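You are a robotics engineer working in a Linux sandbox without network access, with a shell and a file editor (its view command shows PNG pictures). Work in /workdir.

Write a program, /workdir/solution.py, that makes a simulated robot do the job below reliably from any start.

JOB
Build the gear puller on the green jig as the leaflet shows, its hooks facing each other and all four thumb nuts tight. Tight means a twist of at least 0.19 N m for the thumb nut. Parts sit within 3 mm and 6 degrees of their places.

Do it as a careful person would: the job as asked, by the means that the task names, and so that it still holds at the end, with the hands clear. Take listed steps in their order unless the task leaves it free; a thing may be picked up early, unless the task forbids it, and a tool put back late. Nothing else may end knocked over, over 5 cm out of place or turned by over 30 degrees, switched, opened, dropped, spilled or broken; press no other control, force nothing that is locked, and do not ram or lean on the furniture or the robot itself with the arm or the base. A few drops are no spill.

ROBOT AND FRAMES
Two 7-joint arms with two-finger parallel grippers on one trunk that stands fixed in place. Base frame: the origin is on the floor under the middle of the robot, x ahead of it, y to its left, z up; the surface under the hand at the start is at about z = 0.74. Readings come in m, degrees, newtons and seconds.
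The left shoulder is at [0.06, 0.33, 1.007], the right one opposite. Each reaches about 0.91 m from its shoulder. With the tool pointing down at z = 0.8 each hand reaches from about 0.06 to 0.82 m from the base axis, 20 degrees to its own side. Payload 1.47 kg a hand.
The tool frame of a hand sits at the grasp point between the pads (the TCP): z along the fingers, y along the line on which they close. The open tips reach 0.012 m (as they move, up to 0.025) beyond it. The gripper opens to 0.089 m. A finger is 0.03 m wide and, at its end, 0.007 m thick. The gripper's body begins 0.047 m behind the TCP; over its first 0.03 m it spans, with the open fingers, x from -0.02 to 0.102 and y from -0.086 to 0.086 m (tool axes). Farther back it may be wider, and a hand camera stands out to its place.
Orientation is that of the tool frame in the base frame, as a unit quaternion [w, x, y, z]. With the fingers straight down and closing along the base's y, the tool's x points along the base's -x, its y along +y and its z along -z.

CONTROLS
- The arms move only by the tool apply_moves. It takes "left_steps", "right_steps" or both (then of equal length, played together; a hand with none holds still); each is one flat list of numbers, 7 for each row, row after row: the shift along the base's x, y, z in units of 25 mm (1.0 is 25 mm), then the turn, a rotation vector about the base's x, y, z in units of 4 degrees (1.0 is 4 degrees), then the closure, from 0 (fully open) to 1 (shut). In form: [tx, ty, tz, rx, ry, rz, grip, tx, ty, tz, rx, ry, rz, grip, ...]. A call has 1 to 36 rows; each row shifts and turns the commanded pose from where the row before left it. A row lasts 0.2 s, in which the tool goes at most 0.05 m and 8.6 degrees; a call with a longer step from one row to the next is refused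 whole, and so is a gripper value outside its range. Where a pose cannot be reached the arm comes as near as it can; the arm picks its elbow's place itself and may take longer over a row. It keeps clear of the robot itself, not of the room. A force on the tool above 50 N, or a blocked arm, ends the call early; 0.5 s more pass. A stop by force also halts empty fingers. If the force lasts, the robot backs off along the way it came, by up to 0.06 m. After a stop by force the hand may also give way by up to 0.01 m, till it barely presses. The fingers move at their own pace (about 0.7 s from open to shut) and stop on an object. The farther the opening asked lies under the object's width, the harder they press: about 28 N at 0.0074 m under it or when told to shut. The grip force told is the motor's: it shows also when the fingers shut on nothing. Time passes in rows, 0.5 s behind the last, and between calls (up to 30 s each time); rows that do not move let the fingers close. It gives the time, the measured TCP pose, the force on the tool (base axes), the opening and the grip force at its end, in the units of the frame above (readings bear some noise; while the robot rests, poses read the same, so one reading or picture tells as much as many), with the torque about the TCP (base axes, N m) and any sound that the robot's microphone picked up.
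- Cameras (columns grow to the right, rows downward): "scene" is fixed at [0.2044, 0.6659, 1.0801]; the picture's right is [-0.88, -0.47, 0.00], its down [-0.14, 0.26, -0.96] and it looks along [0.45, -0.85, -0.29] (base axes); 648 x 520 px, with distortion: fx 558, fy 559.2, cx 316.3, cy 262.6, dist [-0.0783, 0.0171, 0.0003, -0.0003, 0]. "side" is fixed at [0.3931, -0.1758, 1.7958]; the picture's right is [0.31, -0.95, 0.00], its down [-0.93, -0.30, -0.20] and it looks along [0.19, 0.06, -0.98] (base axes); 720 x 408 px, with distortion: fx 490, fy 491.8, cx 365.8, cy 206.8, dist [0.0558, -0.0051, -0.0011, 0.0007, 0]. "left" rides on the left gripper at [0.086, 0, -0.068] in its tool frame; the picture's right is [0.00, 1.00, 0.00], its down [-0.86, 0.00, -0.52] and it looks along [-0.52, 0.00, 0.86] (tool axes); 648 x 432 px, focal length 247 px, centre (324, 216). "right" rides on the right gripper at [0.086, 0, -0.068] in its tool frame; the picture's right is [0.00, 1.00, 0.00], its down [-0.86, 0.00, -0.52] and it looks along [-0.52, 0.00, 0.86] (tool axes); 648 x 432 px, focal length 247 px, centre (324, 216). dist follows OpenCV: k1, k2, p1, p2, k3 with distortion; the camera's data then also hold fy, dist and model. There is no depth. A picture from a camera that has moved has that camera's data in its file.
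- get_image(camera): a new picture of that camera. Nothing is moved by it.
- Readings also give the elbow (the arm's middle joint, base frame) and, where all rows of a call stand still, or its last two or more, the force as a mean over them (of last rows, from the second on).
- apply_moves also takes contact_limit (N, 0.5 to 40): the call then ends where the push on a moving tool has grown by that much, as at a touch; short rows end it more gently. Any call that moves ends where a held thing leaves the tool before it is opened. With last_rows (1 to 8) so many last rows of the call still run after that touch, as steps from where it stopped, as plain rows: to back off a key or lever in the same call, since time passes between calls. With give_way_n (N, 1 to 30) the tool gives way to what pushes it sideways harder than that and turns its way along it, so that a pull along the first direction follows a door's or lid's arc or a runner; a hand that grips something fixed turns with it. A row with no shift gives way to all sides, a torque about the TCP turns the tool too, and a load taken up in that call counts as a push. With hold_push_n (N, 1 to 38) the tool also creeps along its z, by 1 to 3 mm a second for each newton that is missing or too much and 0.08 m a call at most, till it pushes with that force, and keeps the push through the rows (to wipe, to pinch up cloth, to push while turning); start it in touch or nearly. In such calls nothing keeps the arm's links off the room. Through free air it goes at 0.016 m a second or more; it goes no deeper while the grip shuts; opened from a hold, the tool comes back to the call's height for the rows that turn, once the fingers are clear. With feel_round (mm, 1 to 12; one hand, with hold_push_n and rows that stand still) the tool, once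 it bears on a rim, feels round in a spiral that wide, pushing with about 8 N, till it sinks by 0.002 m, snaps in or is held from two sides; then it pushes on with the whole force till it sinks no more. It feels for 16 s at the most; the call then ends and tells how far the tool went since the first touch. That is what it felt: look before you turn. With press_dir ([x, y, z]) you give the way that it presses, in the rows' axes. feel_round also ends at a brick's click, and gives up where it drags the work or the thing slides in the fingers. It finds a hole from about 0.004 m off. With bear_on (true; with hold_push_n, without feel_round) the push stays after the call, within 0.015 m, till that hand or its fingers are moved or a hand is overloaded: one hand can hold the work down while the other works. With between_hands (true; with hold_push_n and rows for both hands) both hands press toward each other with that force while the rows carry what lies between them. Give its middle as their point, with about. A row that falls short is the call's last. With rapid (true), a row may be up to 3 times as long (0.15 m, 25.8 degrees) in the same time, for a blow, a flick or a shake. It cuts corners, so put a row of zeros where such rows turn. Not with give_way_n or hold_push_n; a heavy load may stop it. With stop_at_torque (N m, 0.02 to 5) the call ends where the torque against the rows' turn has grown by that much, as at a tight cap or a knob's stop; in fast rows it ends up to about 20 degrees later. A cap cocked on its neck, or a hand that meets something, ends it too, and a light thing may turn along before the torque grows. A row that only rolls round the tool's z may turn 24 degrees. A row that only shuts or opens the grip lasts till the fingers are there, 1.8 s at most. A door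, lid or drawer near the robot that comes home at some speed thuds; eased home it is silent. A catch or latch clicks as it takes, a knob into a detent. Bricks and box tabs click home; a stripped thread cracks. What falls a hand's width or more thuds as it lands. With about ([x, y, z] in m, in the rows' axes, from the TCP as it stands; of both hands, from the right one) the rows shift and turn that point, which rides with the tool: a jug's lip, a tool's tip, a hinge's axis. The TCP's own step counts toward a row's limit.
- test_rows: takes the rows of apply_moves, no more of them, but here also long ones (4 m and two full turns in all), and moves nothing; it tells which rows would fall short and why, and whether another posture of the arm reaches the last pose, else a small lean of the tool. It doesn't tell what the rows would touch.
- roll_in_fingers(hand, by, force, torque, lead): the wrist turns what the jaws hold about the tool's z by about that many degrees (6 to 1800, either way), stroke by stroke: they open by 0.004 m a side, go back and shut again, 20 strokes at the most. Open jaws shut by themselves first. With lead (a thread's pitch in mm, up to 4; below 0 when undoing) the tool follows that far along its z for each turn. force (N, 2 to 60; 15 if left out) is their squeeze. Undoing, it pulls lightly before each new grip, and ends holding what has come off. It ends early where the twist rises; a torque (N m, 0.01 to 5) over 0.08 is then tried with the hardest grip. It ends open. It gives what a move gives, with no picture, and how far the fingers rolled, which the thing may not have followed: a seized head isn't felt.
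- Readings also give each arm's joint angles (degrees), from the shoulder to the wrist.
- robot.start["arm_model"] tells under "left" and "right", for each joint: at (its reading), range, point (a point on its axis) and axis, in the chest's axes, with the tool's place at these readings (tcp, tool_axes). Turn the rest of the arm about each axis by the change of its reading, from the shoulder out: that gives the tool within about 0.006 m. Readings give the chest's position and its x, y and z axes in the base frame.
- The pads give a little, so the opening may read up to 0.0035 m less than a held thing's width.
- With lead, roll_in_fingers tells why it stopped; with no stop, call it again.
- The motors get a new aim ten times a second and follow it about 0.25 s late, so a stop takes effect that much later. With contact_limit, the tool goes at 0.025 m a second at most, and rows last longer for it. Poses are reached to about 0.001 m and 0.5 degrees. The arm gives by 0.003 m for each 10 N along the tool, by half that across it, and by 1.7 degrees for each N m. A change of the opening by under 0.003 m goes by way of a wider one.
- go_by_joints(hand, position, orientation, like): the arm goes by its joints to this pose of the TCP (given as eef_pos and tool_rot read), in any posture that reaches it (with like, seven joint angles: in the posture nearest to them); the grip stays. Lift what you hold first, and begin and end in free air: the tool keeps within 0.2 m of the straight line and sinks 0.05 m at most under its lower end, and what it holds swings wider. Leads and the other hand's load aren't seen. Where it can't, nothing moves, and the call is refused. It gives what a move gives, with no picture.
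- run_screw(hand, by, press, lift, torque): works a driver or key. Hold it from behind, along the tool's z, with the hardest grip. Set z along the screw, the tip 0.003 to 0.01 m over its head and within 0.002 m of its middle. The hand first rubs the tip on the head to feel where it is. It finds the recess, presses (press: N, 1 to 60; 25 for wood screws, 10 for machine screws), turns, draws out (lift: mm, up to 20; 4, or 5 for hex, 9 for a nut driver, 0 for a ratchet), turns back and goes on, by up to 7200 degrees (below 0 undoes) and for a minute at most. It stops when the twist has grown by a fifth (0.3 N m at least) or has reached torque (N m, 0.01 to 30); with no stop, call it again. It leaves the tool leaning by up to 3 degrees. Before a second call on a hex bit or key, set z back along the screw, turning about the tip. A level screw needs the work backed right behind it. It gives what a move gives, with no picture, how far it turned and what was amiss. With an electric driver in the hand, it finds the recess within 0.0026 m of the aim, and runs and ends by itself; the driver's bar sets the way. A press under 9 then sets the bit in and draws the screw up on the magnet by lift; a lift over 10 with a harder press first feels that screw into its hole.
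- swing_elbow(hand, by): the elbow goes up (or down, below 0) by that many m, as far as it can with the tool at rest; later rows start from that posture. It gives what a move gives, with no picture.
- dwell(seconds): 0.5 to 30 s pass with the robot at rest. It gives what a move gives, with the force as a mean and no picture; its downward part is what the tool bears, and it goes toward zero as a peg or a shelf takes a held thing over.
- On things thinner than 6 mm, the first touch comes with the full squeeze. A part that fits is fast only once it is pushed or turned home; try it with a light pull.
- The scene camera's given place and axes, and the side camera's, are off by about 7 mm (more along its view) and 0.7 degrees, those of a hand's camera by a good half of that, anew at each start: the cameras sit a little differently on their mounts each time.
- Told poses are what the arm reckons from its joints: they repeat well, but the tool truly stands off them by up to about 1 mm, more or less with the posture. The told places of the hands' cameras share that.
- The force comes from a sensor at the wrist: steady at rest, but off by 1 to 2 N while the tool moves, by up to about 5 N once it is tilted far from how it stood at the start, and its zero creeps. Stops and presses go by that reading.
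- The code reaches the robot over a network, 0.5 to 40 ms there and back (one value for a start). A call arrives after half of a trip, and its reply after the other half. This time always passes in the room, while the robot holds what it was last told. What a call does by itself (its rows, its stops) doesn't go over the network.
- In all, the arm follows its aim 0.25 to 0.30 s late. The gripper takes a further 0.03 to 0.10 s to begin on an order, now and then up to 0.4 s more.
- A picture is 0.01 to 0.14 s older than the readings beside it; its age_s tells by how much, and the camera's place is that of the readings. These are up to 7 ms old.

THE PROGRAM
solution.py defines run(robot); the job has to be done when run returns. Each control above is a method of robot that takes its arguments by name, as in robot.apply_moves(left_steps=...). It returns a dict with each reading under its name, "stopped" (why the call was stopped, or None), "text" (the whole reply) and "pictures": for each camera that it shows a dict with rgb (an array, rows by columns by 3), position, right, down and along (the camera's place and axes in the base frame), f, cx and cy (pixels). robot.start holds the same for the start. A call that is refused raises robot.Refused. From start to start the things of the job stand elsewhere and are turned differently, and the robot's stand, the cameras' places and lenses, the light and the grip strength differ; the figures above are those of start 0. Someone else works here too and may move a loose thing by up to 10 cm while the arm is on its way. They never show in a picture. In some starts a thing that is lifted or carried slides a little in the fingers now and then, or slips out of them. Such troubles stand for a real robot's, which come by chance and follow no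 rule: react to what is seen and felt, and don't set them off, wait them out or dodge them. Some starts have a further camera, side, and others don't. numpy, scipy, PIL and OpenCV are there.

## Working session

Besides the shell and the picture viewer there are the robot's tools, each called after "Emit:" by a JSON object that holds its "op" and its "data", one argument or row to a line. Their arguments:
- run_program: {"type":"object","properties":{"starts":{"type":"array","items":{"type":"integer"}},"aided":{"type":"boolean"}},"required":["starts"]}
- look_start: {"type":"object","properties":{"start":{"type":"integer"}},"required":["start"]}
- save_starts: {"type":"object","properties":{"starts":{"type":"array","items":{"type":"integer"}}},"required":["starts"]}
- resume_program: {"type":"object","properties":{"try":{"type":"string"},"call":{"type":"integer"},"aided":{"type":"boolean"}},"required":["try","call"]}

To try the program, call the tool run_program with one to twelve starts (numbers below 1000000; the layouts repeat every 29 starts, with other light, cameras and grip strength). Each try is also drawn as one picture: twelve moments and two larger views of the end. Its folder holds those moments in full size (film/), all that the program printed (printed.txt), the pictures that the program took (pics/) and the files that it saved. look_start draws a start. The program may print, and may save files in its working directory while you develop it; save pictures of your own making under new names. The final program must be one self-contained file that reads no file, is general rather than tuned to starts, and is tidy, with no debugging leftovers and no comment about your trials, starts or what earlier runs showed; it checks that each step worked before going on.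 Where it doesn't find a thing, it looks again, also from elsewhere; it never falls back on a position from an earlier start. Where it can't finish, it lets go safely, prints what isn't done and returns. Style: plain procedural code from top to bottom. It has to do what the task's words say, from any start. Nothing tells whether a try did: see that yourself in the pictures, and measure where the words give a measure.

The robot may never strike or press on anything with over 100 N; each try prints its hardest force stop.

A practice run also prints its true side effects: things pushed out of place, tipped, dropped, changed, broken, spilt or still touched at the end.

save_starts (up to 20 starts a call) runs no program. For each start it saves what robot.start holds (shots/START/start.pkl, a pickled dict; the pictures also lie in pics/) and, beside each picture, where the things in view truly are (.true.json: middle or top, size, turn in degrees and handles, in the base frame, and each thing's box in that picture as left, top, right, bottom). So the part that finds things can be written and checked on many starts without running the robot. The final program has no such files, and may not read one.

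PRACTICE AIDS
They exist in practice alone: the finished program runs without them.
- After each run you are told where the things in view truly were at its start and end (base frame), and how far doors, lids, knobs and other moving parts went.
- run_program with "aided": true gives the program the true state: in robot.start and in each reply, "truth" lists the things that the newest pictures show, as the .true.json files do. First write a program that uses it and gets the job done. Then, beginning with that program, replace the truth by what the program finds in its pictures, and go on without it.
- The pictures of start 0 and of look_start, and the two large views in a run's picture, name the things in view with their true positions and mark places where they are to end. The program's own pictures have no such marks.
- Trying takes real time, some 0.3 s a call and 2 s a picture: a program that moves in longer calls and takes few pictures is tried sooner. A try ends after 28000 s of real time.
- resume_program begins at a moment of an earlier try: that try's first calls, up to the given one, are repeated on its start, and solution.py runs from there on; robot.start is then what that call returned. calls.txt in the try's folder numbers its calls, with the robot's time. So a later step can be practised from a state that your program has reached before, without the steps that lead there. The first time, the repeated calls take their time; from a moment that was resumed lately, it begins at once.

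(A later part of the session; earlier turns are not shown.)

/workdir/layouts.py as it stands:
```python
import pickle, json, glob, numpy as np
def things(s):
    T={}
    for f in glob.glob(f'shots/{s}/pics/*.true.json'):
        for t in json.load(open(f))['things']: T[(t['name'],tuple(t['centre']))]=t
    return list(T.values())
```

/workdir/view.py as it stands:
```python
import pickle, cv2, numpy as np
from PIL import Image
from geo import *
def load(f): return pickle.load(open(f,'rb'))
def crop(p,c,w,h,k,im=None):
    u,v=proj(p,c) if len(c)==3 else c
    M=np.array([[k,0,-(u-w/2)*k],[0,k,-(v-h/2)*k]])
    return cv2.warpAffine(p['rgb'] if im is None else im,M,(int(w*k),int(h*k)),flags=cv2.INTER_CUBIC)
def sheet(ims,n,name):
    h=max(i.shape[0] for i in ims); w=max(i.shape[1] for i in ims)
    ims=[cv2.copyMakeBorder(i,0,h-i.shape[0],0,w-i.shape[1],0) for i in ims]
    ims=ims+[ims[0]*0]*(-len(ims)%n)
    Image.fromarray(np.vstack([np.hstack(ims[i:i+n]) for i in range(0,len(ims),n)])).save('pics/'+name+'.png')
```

```bash
cd /workdir; grep -v '   \. ' runs/020_start101/log.txt | cut -c1-190 | head -120
```

```text
  32.1 #5 mount right 0.912 [1.4 -2.4 -0.11]
  62.0 #11 mount left 0.918 [-0.39 1.8 -3.8]
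  62.0 #11 jig 0.678 (625.4 35.0 752.0 y-0.0 t0.0,0.0) leaflet (885.4 44.8 740.0 y0.0 t0.0,0.0)
  62.0 #11 found yoke 0.742 (464.1 211.5 740.0 y-120.6 t0.0,0.0)
  62.0 #11 found left leg 0.711 (774.3 -156.3 740.0 y23.0 t0.0,0.0)
  62.0 #11 found right leg 0.701 (699.2 -104.8 740.0 y-146.5 t0.0,0.0)
  62.0 #11 found nut 0.815 (736.7 -246.5 740.0 y-0.0 t0.0,0.0)
  62.0 #11 found nut 0.795 (546.3 -124.6 740.0 y-0.1 t0.0,0.0)
  62.0 #11 found nut 0.787 (425.1 -54.9 740.0 y-0.2 t0.0,0.0)
  62.0 #11 found nut 0.722 (493.3 17.3 740.0 y-0.1 t0.0,0.0)
  62.0 #11 found strap 0.682 (624.6 202.2 755.0 y84.4 t0.0,0.0)
  62.0 #11 found strap 0.597 (676.3 195.3 755.0 y80.8 t0.0,0.0)
  62.0 #11 found strap 0.586 (779.7 182.0 755.0 y82.6 t0.0,0.0)
  62.0 #11 found strap 0.58 (728.0 188.8 755.0 y85.7 t0.0,0.0)
  62.0 #11 found bolt 0.599 (728.4 282.7 740.0 y38.8 t0.0,0.0)
  62.0 #11 found bolt 0.594 (864.6 371.5 740.0 y6.3 t0.0,0.0)
  62.0 #11 found bolt 0.591 (657.5 128.0 740.0 y1.4 t0.0,0.0)
  62.0 #11 found bolt 0.579 (780.7 57.3 740.0 y36.8 t0.0,0.0)
  62.0 #11 PICK bolt left True 0.108 (728.4 282.7 785.8 y-6.2 t0.0,0.0) 0.02 0.021
  78.2 #12 check bolt 0.664 [0.66, 0.61, 0.65, 0.12] (728.0 282.5 740.0 y38.4 t0.0,0.0) was bolt (728.4 282.7 740.0 y38.8 t0.0,0.0)
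  82.7 #12    out 0
  84.1 #12 SEAT bolt 0.0901 (690.0 67.0 792.2 y-14.6 t0.0,0.0)
  86.4 #12 LOST bolt
  89.5 #12 LOOK NEAR ['bolt'] [0.70 0.13]
 100.2 #15    not lying bolt 0.452 (649.8 182.9 748.3 y172.4 t-1.4,2.4) False
 100.2 #15 LOOK NEAR ['bolt'] [0.70 0.13]
 126.3 #19    not bolt 0.473 (583.3 40.6 740.5 y1.5 t0.6,-28.1) False
 126.3 #19    not lying bolt 0.465 (583.4 43.3 740.0 y-90.0 t0.0,0.0) False
 126.3 #19    not lying bolt 0.452 (649.8 182.9 748.3 y172.4 t-1.4,2.4) False
 126.3 #19    not lying bolt 0.445 (577.2 -21.0 752.0 y-89.9 t0.0,0.0) False
 126.3 #19    not lying bolt 0.439 (577.4 90.4 752.0 y-90.5 t0.0,0.0) False
 126.3 #19    not lying bolt 0.438 (583.5 24.3 740.0 y90.2 t0.0,0.0) False
 126.3 #19 LOOK ALL OVER ['bolt'] None
 190.8 #31    not bolt 0.473 (583.3 40.6 740.5 y1.5 t0.6,-28.1) False
 190.8 #31    not lying bolt 0.465 (583.4 43.3 740.0 y-90.0 t0.0,0.0) False
 190.8 #31    not lying bolt 0.452 (649.8 182.9 748.3 y172.4 t-1.4,2.4) False
 190.8 #31    not lying bolt 0.448 (759.0 202.6 739.5 y-5.1 t-1.0,27.2) False
 190.8 #31    not lying bolt 0.445 (577.2 -21.0 752.0 y-89.9 t0.0,0.0) False
 190.8 #31    not lying bolt 0.439 (577.4 90.4 752.0 y-90.5 t0.0,0.0) False
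 190.8 #31    not lying bolt 0.438 (583.5 24.3 740.0 y90.2 t0.0,0.0) False
 190.8 #31    not lying bolt 0.424 (573.1 -22.4 752.0 y90.2 t0.0,0.0) False
 190.8 #31    not lying bolt 0.424 (884.0 -67.2 751.3 y94.2 t-27.8,-8.7) False
 190.8 #31    not lying bolt 0.423 (576.8 95.3 752.0 y88.4 t0.0,0.0) False
 190.8 #31 LOOK ALL OVER ['bolt'] None
 297.9 #53    not bolt 0.473 (583.3 40.6 740.5 y1.5 t0.6,-28.1) False
 297.9 #53    not lying bolt 0.465 (583.4 43.3 740.0 y-90.0 t0.0,0.0) False
 297.9 #53    not lying bolt 0.452 (649.8 182.9 748.3 y172.4 t-1.4,2.4) False
 297.9 #53    not lying bolt 0.448 (759.0 202.6 739.5 y-5.1 t-1.0,27.2) False
 297.9 #53    not lying bolt 0.445 (577.2 -21.0 752.0 y-89.9 t0.0,0.0) False
 297.9 #53    not lying bolt 0.439 (577.4 90.4 752.0 y-90.5 t0.0,0.0) False
 297.9 #53    not lying bolt 0.438 (583.5 24.3 740.0 y90.2 t0.0,0.0) False
 297.9 #53    not lying bolt 0.424 (573.1 -22.4 752.0 y90.2 t0.0,0.0) False
 297.9 #53    not lying bolt 0.424 (884.0 -67.2 751.3 y94.2 t-27.8,-8.7) False
 297.9 #53    not lying bolt 0.423 (576.8 95.3 752.0 y88.4 t0.0,0.0) False
 297.9 #53 found lying bolt 0.398 (650.7 214.3 752.0 y-5.8 t0.0,0.0)
 297.9 #53 PICK lying bolt left False 60.1 (649.8 214.4 780.5 y-5.8 t-11.9,1.2) 0.02 0.001
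 317.9 #54 check lying bolt 0.324 [0.23, 0.2, 0.18, 0.32] (653.2 214.4 752.0 y-9.5 t0.0,0.0) was lying bolt (650.7 214.3 752.0 y-5.8 t0.0,0.0)
 317.9 #54 LOOK NEAR ['bolt'] [0.65 0.21]
 331.4 #57    not lying bolt 0.492 (702.2 178.3 750.0 y174.6 t1.3,-26.8) False
 331.4 #57    not lying bolt 0.479 (646.9 183.5 752.0 y-8.3 t0.0,0.0) True
 331.4 #57 LOOK NEAR ['bolt'] [0.65 0.21]
 354.3 #61    not lying bolt 0.492 (702.2 178.3 750.0 y174.6 t1.3,-26.8) False
 354.3 #61 found lying bolt 0.479 (646.9 183.5 752.0 y-8.3 t0.0,0.0)
 354.3 #61    not lying bolt 0.467 (694.5 123.2 735.6 y179.7 t4.6,-1.5) False
 354.3 #61    not lying bolt 0.457 (756.1 167.6 740.0 y-7.9 t0.0,0.0) False
 354.3 #61    not lying bolt 0.432 (576.9 92.5 752.0 y-87.6 t0.0,0.0) False
 354.3 #61    not lying bolt 0.422 (635.3 120.0 735.7 y178.9 t2.1,30.2) False
 354.3 #61 PICK lying bolt left False 70.1 (645.9 183.6 780.5 y-8.3 t-11.9,1.7) 0.02 0.001
 361.3 #62 check lying bolt 0.557 [0.21, 0.24, 0.24, 0.56] (650.0 183.0 752.0 y-7.4 t0.0,0.0) was lying bolt (646.9 183.5 752.0 y-8.3 t0.0,0.0)
 365.8 #62 MISSED 0.0024
 368.1 #62 PICK lying bolt left False 68 (642.9 183.9 781.9 y-7.4 t-23.8,3.0) 0.02 0.001
 371.3 #63 check lying bolt 0.226 [0.19, 0.18, 0.24, 0.23] (649.1 185.1 752.0 y-8.1 t0.0,0.0) was lying bolt (650.0 183.0 752.0 y-7.4 t0.0,0.0)
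 371.3 #63 LOOK NEAR ['bolt'] [0.65 0.18]
 387.4 #66    not lying bolt 0.484 (636.3 123.4 735.6 y-178.7 t2.0,-6.2) False
 387.4 #66    not lying bolt 0.446 (624.4 123.0 735.2 y0.1 t-5.5,-1.9) False
 387.4 #66    not lying bolt 0.442 (561.3 122.5 735.1 y-0.3 t-5.3,1.7) False
 387.4 #66    not lying bolt 0.439 (577.1 92.5 752.0 y-91.3 t0.0,0.0) False
 387.4 #66    not lying bolt 0.43 (695.6 123.2 735.9 y-178.6 t0.4,-2.0) True
 387.4 #66 LOOK NEAR ['bolt'] [0.65 0.18]
 410.5 #70    not lying bolt 0.484 (636.3 123.4 735.6 y-178.7 t2.0,-6.2) False
 410.5 #70    not lying bolt 0.463 (696.3 122.2 735.2 y178.6 t6.3,7.2) False
 410.5 #70    not lying bolt 0.446 (624.4 123.0 735.2 y0.1 t-5.5,-1.9) False
 410.5 #70    not lying bolt 0.442 (561.3 122.5 735.1 y-0.3 t-5.3,1.7) False
 410.5 #70    not lying bolt 0.439 (577.1 92.5 752.0 y-91.3 t0.0,0.0) False
 410.5 #70    not lying bolt 0.43 (695.6 123.2 735.9 y-178.6 t0.4,-2.0) True
 410.5 #70    not lying bolt 0.429 (634.8 125.8 736.7 y-177.5 t4.0,-27.8) False
 410.5 #70 LOOK ALL OVER ['bolt'] None
 475.0 #82    not lying bolt 0.484 (636.3 123.4 735.6 y-178.7 t2.0,-6.2) False
 475.0 #82    not lying bolt 0.463 (696.3 122.2 735.2 y178.6 t6.3,7.2) False
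 475.0 #82    not lying bolt 0.446 (624.4 123.0 735.2 y0.1 t-5.5,-1.9) False
 475.0 #82    not lying bolt 0.442 (561.3 122.5 735.1 y-0.3 t-5.3,1.7) False
 475.0 #82    not lying bolt 0.439 (577.1 92.5 752.0 y-91.3 t0.0,0.0) False
 475.0 #82 found lying bolt 0.43 (695.6 123.2 735.9 y-178.6 t0.4,-2.0)
 475.0 #82    not lying bolt 0.429 (634.8 125.8 736.7 y-177.5 t4.0,-27.8) False
 475.0 #82    not lying bolt 0.427 (653.6 186.8 736.8 y167.8 t5.6,4.6) False
 475.0 #82 PICK bolt left True 0.305 (657.5 128.0 785.8 y-13.6 t0.0,0.0) 0.02 0.021
 493.3 #83 check bolt 0.626 [0.63, 0.58, 0.62, 0.25] (657.3 128.1 740.0 y-1.3 t0.0,0.0) was bolt (657.5 128.0 740.0 y1.4 t0.0,0.0)
 497.9 #83    out 0
 499.3 #83 SEAT bolt 0.218 (689.9 67.0 793.1 y-42.3 t0.0,0.0)
 500.5 #83 LOST bolt
 503.5 #83 LOOK NEAR ['bolt'] [0.66 0.13]
 515.0 #86 found bolt 0.585 (658.8 127.4 740.0 y61.2 t0.0,0.0)
 515.0 #86    not lying bolt 0.427 (577.4 94.7 752.0 y-90.0 t0.0,0.0) False
 515.0 #86 PICK bolt left True 0.303 (658.8 127.4 785.8 y1.2 t-0.0,0.0) 0.02 0.021
 523.9 #87 check bolt 0.679 [0.68, 0.67, 0.68, 0.21] (658.6 127.6 740.0 y62.6 t0.0,0.0) was bolt (658.8 127.4 740.0 y61.2 t0.0,0.0)
 528.5 #87    out 0
 529.9 #87 SEAT bolt 0.0975 (689.8 67.1 791.9 y-31.4 t0.0,0.0)
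 532.4 #88 held bolt 0.496 0.622 4.55 (-3.3 -0.2 44.3 y-61.6 t-5.7,-0.6) was (0.1 0.0 45.2 y-61.4 t-0.0,-0.0) op 7.6
 532.4 #88 jig [0.63] (625.1 35.2 752.0 y-0.1 t0.0,0.0)
 536.0 #88 down [0.66 0.10 0.40]
 538.3 #89 seated bolt 0.513 (0.5 0.2 0.0 y0.9 t0.0,0.0)
 538.3 #89 PICK bolt left True 4.57 (776.2 59.2 784.3 y-23.2 t-16.5,7.0) 0.02 0.016
 542.5 #90 check bolt 0.665 [0.66, 0.65, 0.66, 0.18] (781.1 57.5 740.0 y37.2 t0.0,0.0) was bolt (780.7 57.3 740.0 y36.8 t0.0,0.0)
 547.0 #90    out 0
 548.4 #90 SEAT bolt 0.0388 (685.6 5.5 790.4 y-30.4 t-15.5,9.0)
 550.8 #91 held bolt 0.527 0.551 2.49 (-11.3 0.1 42.9 y-62.1 t-20.6,0.4) was (-9.1 0.0 43.0 y-61.6 t-18.0,-0.0) op 7.6
 550.8 #91 jig [0.53 0.25] (625.3 35.5 752.0 y-0.1 t0.0,0.0)
 554.4 #91 down [0.31 -0.17 0.60]
 556.6 #92 seated bolt 0.61 (-0.2 -0.5 0.0 y-0.5 t0.0,0.0)
 556.6 #92 PICK bolt left True 6.16 (857.7 370.7 784.9 y6.3 t-23.8,-2.5) 0.02 0.016
```

```bash
cd /workdir && grep -E 'tighten|STROKE' runs/020_start103/log.txt | cut -c1-100 | awk '{printf "%s | ", $0; if (NR%3==0) print ""}'; cat crop.py | head -30
```

```text
 633.6 #71 STROKE 318 24 |  697.9 #71 tighten 0.13 -0.01 True [] |  704.6 #71 tighten 0.26 0 False [] | 
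 711.7 #71 tighten 0.26 0.01 False [] |  718.3 #71 tighten 0.26 0.02 False [] |  725.3 #71 tighten 0.26 0.01 False [] | 
 732.6 #71 tighten 0.26 0.03 False [] |  740.5 #71 tighten 0.26 0.02 False [] |  748.3 #71 tighten 0.26 0.02 False [] | 
 755.2 #71 tighten 0.26 0.02 False [] |  762.1 #71 tighten 0.26 0.03 False [] |  766.8 #71 tighten 0.195 0.05 True [] | 
 810.5 #74 STROKE 318 24 |  871.6 #74 tighten 0.13 -0.01 False [] |  878.1 #74 tighten 0.13 0.01 False [] | 
 884.1 #74 tighten 0.13 0.01 False [] |  890.1 #74 tighten 0.13 0.02 False [] |  896.1 #74 tighten 0.13 0.01 False [] | 
 902.0 #74 tighten 0.13 0.03 False [] |  908.9 #74 tighten 0.13 0.02 False [] |  914.8 #74 tighten 0.13 0.04 False [] | 
 921.1 #74 tighten 0.13 0.02 False [] |  927.5 #74 tighten 0.13 0.01 False [] |  934.3 #74 tighten 0.13 0.03 False [] | 
 942.0 #74 tighten 0.13 0.03 False [] |  948.2 #74 tighten 0.13 0.01 True [] |  956.1 #74 tighten 0.26 0.01 False [] | 
 963.7 #74 tighten 0.26 0.04 False [] |  970.8 #74 tighten 0.26 0.02 False [] |  978.3 #74 tighten 0.26 0.05 False [] | 
 985.5 #74 tighten 0.26 0.05 False [] |  993.0 #74 tighten 0.26 0.04 False [] |  999.7 #74 tighten 0.26 0.04 False [] | 
1007.9 #74 tighten 0.26 0.04 False [] | 1015.0 #74 tighten 0.26 0.03 False [] | 1021.3 #74 tighten 0.195 0.03 True [] | 
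1042.1 #77 STROKE 318 24 | 1109.7 #77 tighten 0.13 0 True [] | 1117.5 #77 tighten 0.26 0 False [] | 
1125.7 #77 tighten 0.26 0.04 False [] | 1133.3 #77 tighten 0.26 0.02 False [] | 1140.4 #77 tighten 0.26 0.01 False [] | 
1147.7 #77 tighten 0.26 0.02 False [] | 1156.2 #77 tighten 0.26 -0.02 False [] | 1164.0 #77 tighten 0.26 0.03 False [] | 
1171.9 #77 tighten 0.26 0.02 False [] | 1179.1 #77 tighten 0.26 0.01 False [] | 1183.3 #77 tighten 0.195 0.03 True [] | 
1237.8 #84 STROKE 318 24 | 1305.3 #84 tighten 0.13 0.01 True [] | 1313.4 #84 tighten 0.26 0 False [] | 
1320.7 #84 tighten 0.26 0.03 False [] | 1327.8 #84 tighten 0.26 0.01 False [] | 1335.7 #84 tighten 0.26 0.05 False [] | 
1343.5 #84 tighten 0.26 0.05 False [] | 1350.8 #84 tighten 0.26 0.02 False [] | 1357.5 #84 tighten 0.26 0.04 False [] | 
1365.2 #84 tighten 0.26 0.03 False [] | 1372.8 #84 tighten 0.26 -0.01 False [] | 1380.3 #84 tighten 0.195 0 False [] | 
1388.5 #84 tighten 0.195 0.04 False [] | 1396.1 #84 tighten 0.195 0.01 False [] | 1404.5 #84 tighten 0.195 0.01 False [] | 
1411.2 #84 tighten 0.195 0.02 False [] | 1418.3 #84 tighten 0.195 0 False [] | 1425.1 #84 tighten 0.195 0 False [] | 
1432.2 #84 tighten 0.195 0.02 False [] | 1439.3 #84 tighten 0.195 -0.04 False [] | 1447.3 #84 tighten 0.195 0.01 False [] | 
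1454.4 #84 tighten 0.195 -0.02 False [] | 1463.0 #84 tighten 0.195 0.01 False [] | # crop.py RUN:id:x,y,z ... : crops round a point
exec(open('off.py').read())
ims=[]
for a in sys.argv[1:]:
    r,i,c=a.split(':'); get,_=load_run(r); c=np.array([float(x) for x in c.split(',')])*MM
    for k in i.split('+'):
        p=get(int(k)); u=to_pixels(p,apply(p['view'],c)); im=overlay(p,[],u,200,200,2)
        ims.append(cv2.putText(im,'%s #%s'%(r,k),(2,14),0,.5,(255,0,0),1))
sheet(ims,4,'m')
```

```bash
cd /workdir && python3 crop.py 020_start101:13+14+15+54+55+56+57+62:680,223,763 && cat off.py dtest.py mkdrops.py
```

```text
import glob, pickle, time, json, sys
for f in sorted(glob.glob('/workdir/src/*.py')): exec(compile(open(f).read(),f,'exec'))
from view import load, sheet
from layouts import things
np.set_printoptions(precision=2,suppress=True,linewidth=170)
def oldpic(f):
    p=load(f); eef=np.eye(4); eef[:3,:3]=p['R']; eef[:3,3]=p['tcp']
    return dict(rgb=p['rgb'],smooth=cv2.GaussianBlur(p['rgb'].astype(np.float32),(0,0),0.6),f=247.1,centre=np.array([p['cx'],p['cy']])-.5,tool=eef,opening=p['opening'],truth=p['truth'],hand=p['hand'])
def oldsurvey(s):
    out=[]
    for h in ('left','right'):
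        P=[oldpic('runs/005_start%d/sv_%s%d.pkl'%(s,h,i)) for i in range(6)]
        m,f=camera_mount(P)
        for p in P: set_mount(p,m)
        out+=P
    return out
def overlay(pic,items,c=None,w=648,h=432,k=2,g=.7):
    "items: (shape, frame in camera, blockers)"
    u,v=(324,216) if c is None else c
    M=np.array([[k,0,-(u-w/2)*k],[0,k,-(v-h/2)*k]])
    im=cv2.warpAffine((255*(pic['rgb']/255.)**g).astype(np.uint8),M,(int(w*k),int(h*k)),flags=cv2.INTER_CUBIC)
    for shape,frame,bl in items:
        sh=visible_edges(pic,shape,frame,bl)
        for q in to_pixels(pic,apply(frame,shape['points'][sh]))*k+M[:,2]:
            cv2.circle(im,(int(q[0]*16),int(q[1]*16)),14,(255,0,255),-1,cv2.LINE_AA,4)
    return im
NAMES={'puller bolt':'bolt','thumb nut':'nut','link strap':'strap','red puller yoke':'yoke'}
def true_parts(T):
    out=[]
    for t in T:
        k=NAMES.get(t['name']); x,y,_=t['centre']; z=t['foot_top_z'][0]
        if t['name']=='puller leg':
            hook=1 if t['tilt']<90 else -1
            out.append(('right leg' if hook>0 else 'left leg',flat(x,y,z,t['yaw']+90*hook)@flat(.0437,-.005*hook,0)))
        elif k: out.append((k,flat(x,y,z,t['yaw']+(90 if k=='yoke' else 0))))
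    return out
def load_run(name):
    "pictures (list) and views (list of (index, line, items))"
    d='runs/'+name+'/'; files=[f for f in sorted(glob.glob(d+'pics/*.png'),key=lambda f:int(f.split('/')[-1].split('_')[0])) if not f.split('/')[-1].startswith('000')]
    metas,views=[],[]
    with open(d+'meta.pkl','rb') as f:
        while True:
            try: r=pickle.load(f)
            except EOFError: break
            if r[0]=='picture': metas.append(r)
            else: views.append((r[1],r[2],r[3] if isinstance(r[3],list) else [r[3]]))
    last={m[2]:m[3]['mount'] for m in metas}
    def get(i):
        _,_,hand,p,truth=metas[i]; p=dict(p); rgb=cv2.imread(files[i])[...,::-1].copy()
        p.update(rgb=rgb,smooth=cv2.GaussianBlur(rgb.astype(np.float32),(0,0),.6),truth=truth,hand=hand,leaflet=get.leaflet)
        set_mount(p,last[hand] if p['mount'] is MOUNT or np.allclose(p['mount'],MOUNT) else p['mount']); return p
    get.count=len(metas); get.leaflet=flat(2,0,TABLE)
    for l in open(d+'log.txt'):
        if 'leaflet (' in l:
            w=l.split('leaflet (')[1].split(); get.leaflet=flat(float(w[0])*MM,float(w[1])*MM,TABLE,float(w[3][1:].rstrip(')')))
            w=l.split('(')[1].split(); get.jig=flat(float(w[0])*MM,float(w[1])*MM,JIG_TOP,float(w[3][1:].rstrip(')'))); break
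    for h in last:
        if np.allclose(last[h],MOUNT): last[h]=camera_mount([get(i) for i in range(min(12,len(metas))) if metas[i][2]==h])[0]
    return get,views
def tile(p,items,text,size=300,span=None,g=.7):
    fr=[(SHAPES[k],p['view']@T,[p['fingers']]) for k,T in items]
    if fr:
        c=np.vstack([to_pixels(p,apply(f,s['corners'])) for s,f,_ in fr]).clip((0,0),(648,432)); w=span or max(70,(c.max(0)-c.min(0)).max()*1.25); c=(c.max(0)+c.min(0))/2
    else: c=np.array([324,240]); w=span or 260
    im=overlay(p,fr,c,w,w,size/w,g); im=cv2.resize(im,(size,size))
    cv2.putText(im,text,(2,14),0,.5,(0,0,0),3); cv2.putText(im,text,(2,14),0,.5,(255,255,0),1); return im
# dtest.py FAM [tiltlo tilthi] [ids]: search on the first three near pictures
exec(open('off.py').read())
def log(*a,**k): pass
D=pickle.load(open('dropset.pkl','rb'))
def case(d):
    get,_=load_run(d['run']); job={'jig':{'kind':'jig','pose':get.jig},'fixtures':[],'seated':[],'loose':[],'mistakes':[],'reading':{'clock':0},'leaflet':get.leaflet}
    O=list(d['others'])
    for st in leaflet_steps():
        at=get.jig@st['seat']; m=middle_of(st['kind'],at)
        u=next((u for u in O if u['name'].endswith(family(st['kind'])) and length((np.array(u['centre'])-m)*[1,1,.6])<.007),None)
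        if u: O.remove(u); job['seated'].append({'kind':st['kind'],'pose':raised(at,u['centre'][2]-m[2]) if st['kind']=='nut' else at})
    job['loose']=[{'kind':k,'pose':p} for k,p in true_parts(O)]
    S=[]
    for l in open('runs/%s/log.txt'%d['run']):
        if ' found strap' in l and len(S)<4: S.append([float(v)*MM for v in l.split('(')[1].split()[:3]])
    S=np.array(S); job['fixtures']=[{'kind':'rest','pose':flat(*S.mean(0)[:2],TABLE,azimuth(np.linalg.svd(S-S.mean(0))[2][0]))}]
    return job,[get(d['n']+k) for k in (1,2,3)]
def run_search(job,P,d): return [t for k in LIES if family(k)==d['fam'] for t in search(P,work_place(job,d['near']),k,12)]
if __name__=='__main__':
    fam=sys.argv[1]; lo,hi=map(float,sys.argv[2:4]); ims=[]
    for n,d in enumerate(D):
        if d['fam']!=fam or not lo<=d['true']['tilt']<=hi or (sys.argv[4:] and str(n) not in sys.argv[4:]): continue
        job,P=case(d); t0=time.time(); c=np.array(d['true']['centre']); T=sorted(run_search(job,P,d),key=lambda t:-t['score'])
        good=[t for t in T if length(place_of(t)-c)<.007]; bad=[t for t in T if length(place_of(t)-c)>=.007 and is_plausible(job,t)]
        print(n,d['run'],'tilt',d['true']['tilt'],'z%.0f'%(c[2]/MM),'%.0fs'%(time.time()-t0),'|',' '.join('%s %.2f%s d%.1f'%(t['kind'][:5],t['score'],'' if is_plausible(job,t) else 'X',length(place_of(t)-c)/MM) for t in good[:2]),'| false',' '.join('%s %.2f d%.0f'%(t['kind'][:5],t['score'],length(place_of(t)-c)/MM) for t in bad[:1]),flush=True)
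        V=best_views(P,c)
        if V: ims.append(tile(V[0],[(t['kind'],t['pose']) for t in good[:1]],str(n),220) if good else cv2.putText(overlay(V[0],[],to_pixels(V[0],apply(V[0]['view'],c)),80,80,2.75),str(n),(2,14),0,.5,(255,0,0),1))
    sheet(ims,8,'m'+fam)
# dataset of drops: run, picture ids, true pose of the dropped part, world
exec(open('off.py').read())
import os,re
out=[]
for r in sorted(os.listdir('runs')):
    if not r.startswith(tuple(sys.argv[1:])) or not os.path.exists('runs/%s/meta.pkl'%r): continue
    L=open('runs/%s/log.txt'%r).read().split('\n'); metas=[]
    with open('runs/%s/meta.pkl'%r,'rb') as f:
        while True:
            try: x=pickle.load(f)
            except EOFError: break
            if x[0]=='picture': metas.append(x)
    for i,l in enumerate(L):
        if ' LOST ' not in l: continue
        fam=l.split()[-1]; n=int(l.split()[1][1:]); nx=next((x for x in L[i:] if 'LOOK' in x),'')
        if 'NEAR' not in nx or n+3>=len(metas): continue
        near=np.array([float(v) for v in nx.rsplit('[',1)[1].rstrip(']').split()])
        before=[t for m in metas[:n+1] for t in m[4] or [] if t['name'].endswith(fam)]
        last=[t for t in metas[n][4] or [] if t['name'].endswith(fam)]
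        U=[]
        for t in [t for m in metas[n+1:n+4] for t in m[4] or []]:
            if not any(u['name']==t['name'] and length(np.array(u['centre'])-t['centre'])<.004 for u in U): U.append(t)
        new=[u for u in U if u['name'].endswith(fam) and not any(length(np.array(u['centre'])-t['centre'])<.0025 for t in before)]
        if len(new)==1: out.append(dict(run=r,n=n,fam=fam,near=near,true=new[0],others=[u for u in U if u is not new[0]],clock=l.split()[0]))
pickle.dump(out,open('dropset.pkl','wb'))
from collections import Counter
print(len(out),Counter((d['fam'],int(round(d['true']['tilt']/45)*45)) for d in out))
```

View /workdir/pics/m.png

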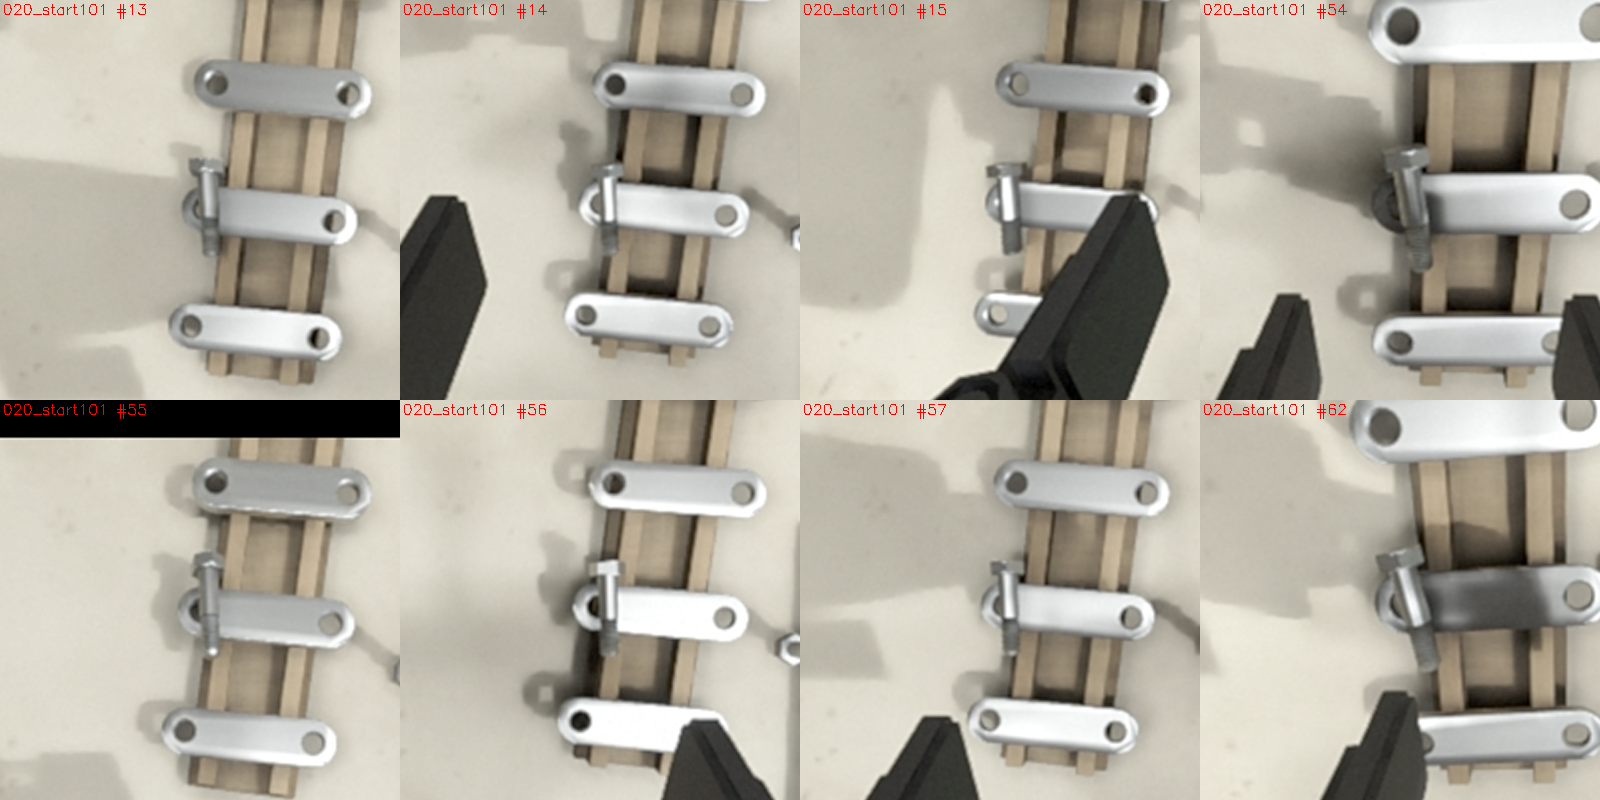

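```bash
cd /workdir && python3 - <<'E'
import pickle
from collections import Counter
D=pickle.load(open('dropset.pkl','rb'))
print(Counter((d['fam'],int(round(d['true']['tilt']/45)*45)) for d in D)); print(D[32])
E
ls -la pics/mnut.png pics/mbolt.png; cat exp_drop.py | head -40
```

```text
Counter({('strap', 0): 29, ('bolt', 90): 24, ('yoke', 0): 18, ('nut', 0): 18, ('nut', 90): 14, ('nut', 180): 11, ('bolt', 0): 10, ('leg', 0): 8, ('strap', 180): 8, ('leg', 180): 8, ('leg', 90): 5, ('strap', 45): 1, ('nut', 135): 1, ('strap', 90): 1})
{'run': '017_start1', 'n': 31, 'fam': 'bolt', 'near': array([0.57, 0.15]), 'true': {'name': 'puller bolt', 'centre': [0.569, 0.161, 0.745], 'size': [0.015, 0.013, 0.039], 'yaw': -144.0, 'tilt': 95, 'foot_top_z': [0.734, 0.757]}, 'others': [{'name': 'puller bolt', 'centre': [0.866, 0.289, 0.76], 'size': [0.015, 0.013, 0.039], 'yaw': -180.0, 'tilt': 0, 'foot_top_z': [0.74, 0.779]}, {'name': 'puller bolt', 'centre': [0.64, 0.017, 0.767], 'size': [0.015, 0.013, 0.039], 'yaw': -85.0, 'tilt': 0, 'foot_top_z': [0.747, 0.786]}, {'name': 'puller bolt', 'centre': [0.64, -0.047, 0.767], 'size': [0.015, 0.013, 0.039], 'yaw': -30.0, 'tilt': 0, 'foot_top_z': [0.747, 0.786]}, {'name': 'link strap', 'centre': [0.626, 0.264, 0.757], 'size': [0.075, 0.02, 0.004], 'yaw': -100.0, 'tilt': 0, 'foot_top_z': [0.755, 0.759]}, {'name': 'link strap', 'centre': [0.677, 0.253, 0.757], 'size': [0.075, 0.02, 0.004], 'yaw': -104.0, 'tilt': 0, 'foot_top_z': [0.755, 0.759]}, {'name': 'link strap', 'centre': [0.727, 0.243, 0.757], 'size': [0.075, 0.02, 0.004], 'yaw': -99.0, 'tilt': 0, 'foot_top_z': [0.755, 0.759]}, {'name': 'link strap', 'centre': [0.778, 0.232, 0.757], 'size': [0.075, 0.02, 0.004], 'yaw': -102.0, 'tilt': 0, 'foot_top_z': [0.755, 0.759]}, {'name': 'red puller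 yoke', 'centre': [0.344, 0.034, 0.748], 'size': [0.084, 0.134, 0.016], 'yaw': 6.0, 'tilt': 0, 'foot_top_z': [0.74, 0.756]}, {'name': 'puller leg', 'centre': [0.625, -0.18, 0.748], 'size': [0.029, 0.106, 0.016], 'yaw': 91.0, 'tilt': 180, 'foot_top_z': [0.74, 0.756]}, {'name': 'puller leg', 'centre': [0.745, -0.003, 0.748], 'size': [0.029, 0.106, 0.016], 'yaw': 173.0, 'tilt': 0, 'foot_top_z': [0.74, 0.756]}, {'name': 'thumb nut', 'centre': [0.71, -0.36, 0.748], 'size': [0.024, 0.024, 0.015], 'yaw': -100.0, 'tilt': 0, 'foot_top_z': [0.74, 0.755]}, {'name': 'thumb nut', 'centre': [0.671, -0.116, 0.748], 'size': [0.024, 0.024, 0.015], 'yaw': -8.0, 'tilt': 0, 'foot_top_z': [0.74, 0.755]}, {'name': 'thumb nut', 'centre': [0.713, -0.23, 0.748], 'size': [0.024, 0.024, 0.015], 'yaw': 100.0, 'tilt': 0, 'foot_top_z': [0.74, 0.755]}, {'name': 'thumb nut', 'centre': [0.785, -0.152, 0.747], 'size': [0.024, 0.024, 0.015], 'yaw': 11.0, 'tilt': 0, 'foot_top_z': [0.74, 0.755]}, {'name': 'strap rest', 'centre': [0.702, 0.248, 0.747], 'size': [0.2, 0.05, 0.015], 'yaw': -12.0, 'tilt': 0, 'foot_top_z': [0.74, 0.755]}], 'clock': '286.5'}
-rw-r--r-- 1 agent agent  989851 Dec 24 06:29 pics/mbolt.png
-rw-r--r-- 1 agent agent 2001397 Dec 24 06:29 pics/mnut.png


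import zlib
real_carry = carry
def carry(job, hold, target):
    "practice only: lets go of the part on the way now and then, to exercise the recovery"
    if "rng" not in job: job["rng"] = np.random.default_rng(zlib.crc32(job["robot"].start["pictures"]["left"]["rgb"].tobytes())); job["forced"] = 0
    rng, hand, corners = job["rng"], hold["hand"], SHAPES[hold["part"]["kind"]]["corners"]
    hanging = max(tool[2, 3] - apply(tool @ hold["held"], corners)[:, 2].min() for tool in (job["aim"][hand], target))
    way = crossing(job, hand, target, TABLE + 0.06 + hanging + hold["sag"])
    if not way or not is_held(job, hold) or job["forced"] >= 7 or rng.random() > {"bolt": .1, "nut": .4, "strap": .35}.get(family(hold["part"]["kind"]), .3):
        return real_carry(job, hold, target)
    poses = [job["aim"][hand]]
    for t in [*way, target]: poses += way_between(hand, poses[-1], t, 0.03)
    over = [k for k in range(2, len(poses)) if np.abs((poses[k - 1] - job["jig"]["pose"])[:2, 3]).max() < .09]
    if not over or np.abs((target - job["jig"]["pose"])[:2, 3]).max() > .09: return real_carry(job, hold, target)
    over = [k for k in over if k < len(poses) - 1] or over
    n = int(rng.choice(over))
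    job["forced"] += 1
    if send(job, hand, poses[1:n]): return False
    set_opening(job, hand, min(hold["width"] + 0.008, WIDE_OPEN))
    send(job, hand, poses[n:n + 2])
    log(job, "FORCED DROP", hold["part"]["kind"], n, len(poses), show(tool_of(job, hand)))
    work_fingers(job, hand, 0)
    return False
def screw_down(job, hold, place, high):
    "practice only: two turns instead of the whole thread"
    stroke = {**stroke_for(job, hold, place), "high": high}
    twist(job, stroke, stroke["angle"], stroke["pace"], THREAD_PITCH * MM, stop_at_torque=RESISTING)
    place[2, 3] += stroke["high"]
    return True
```

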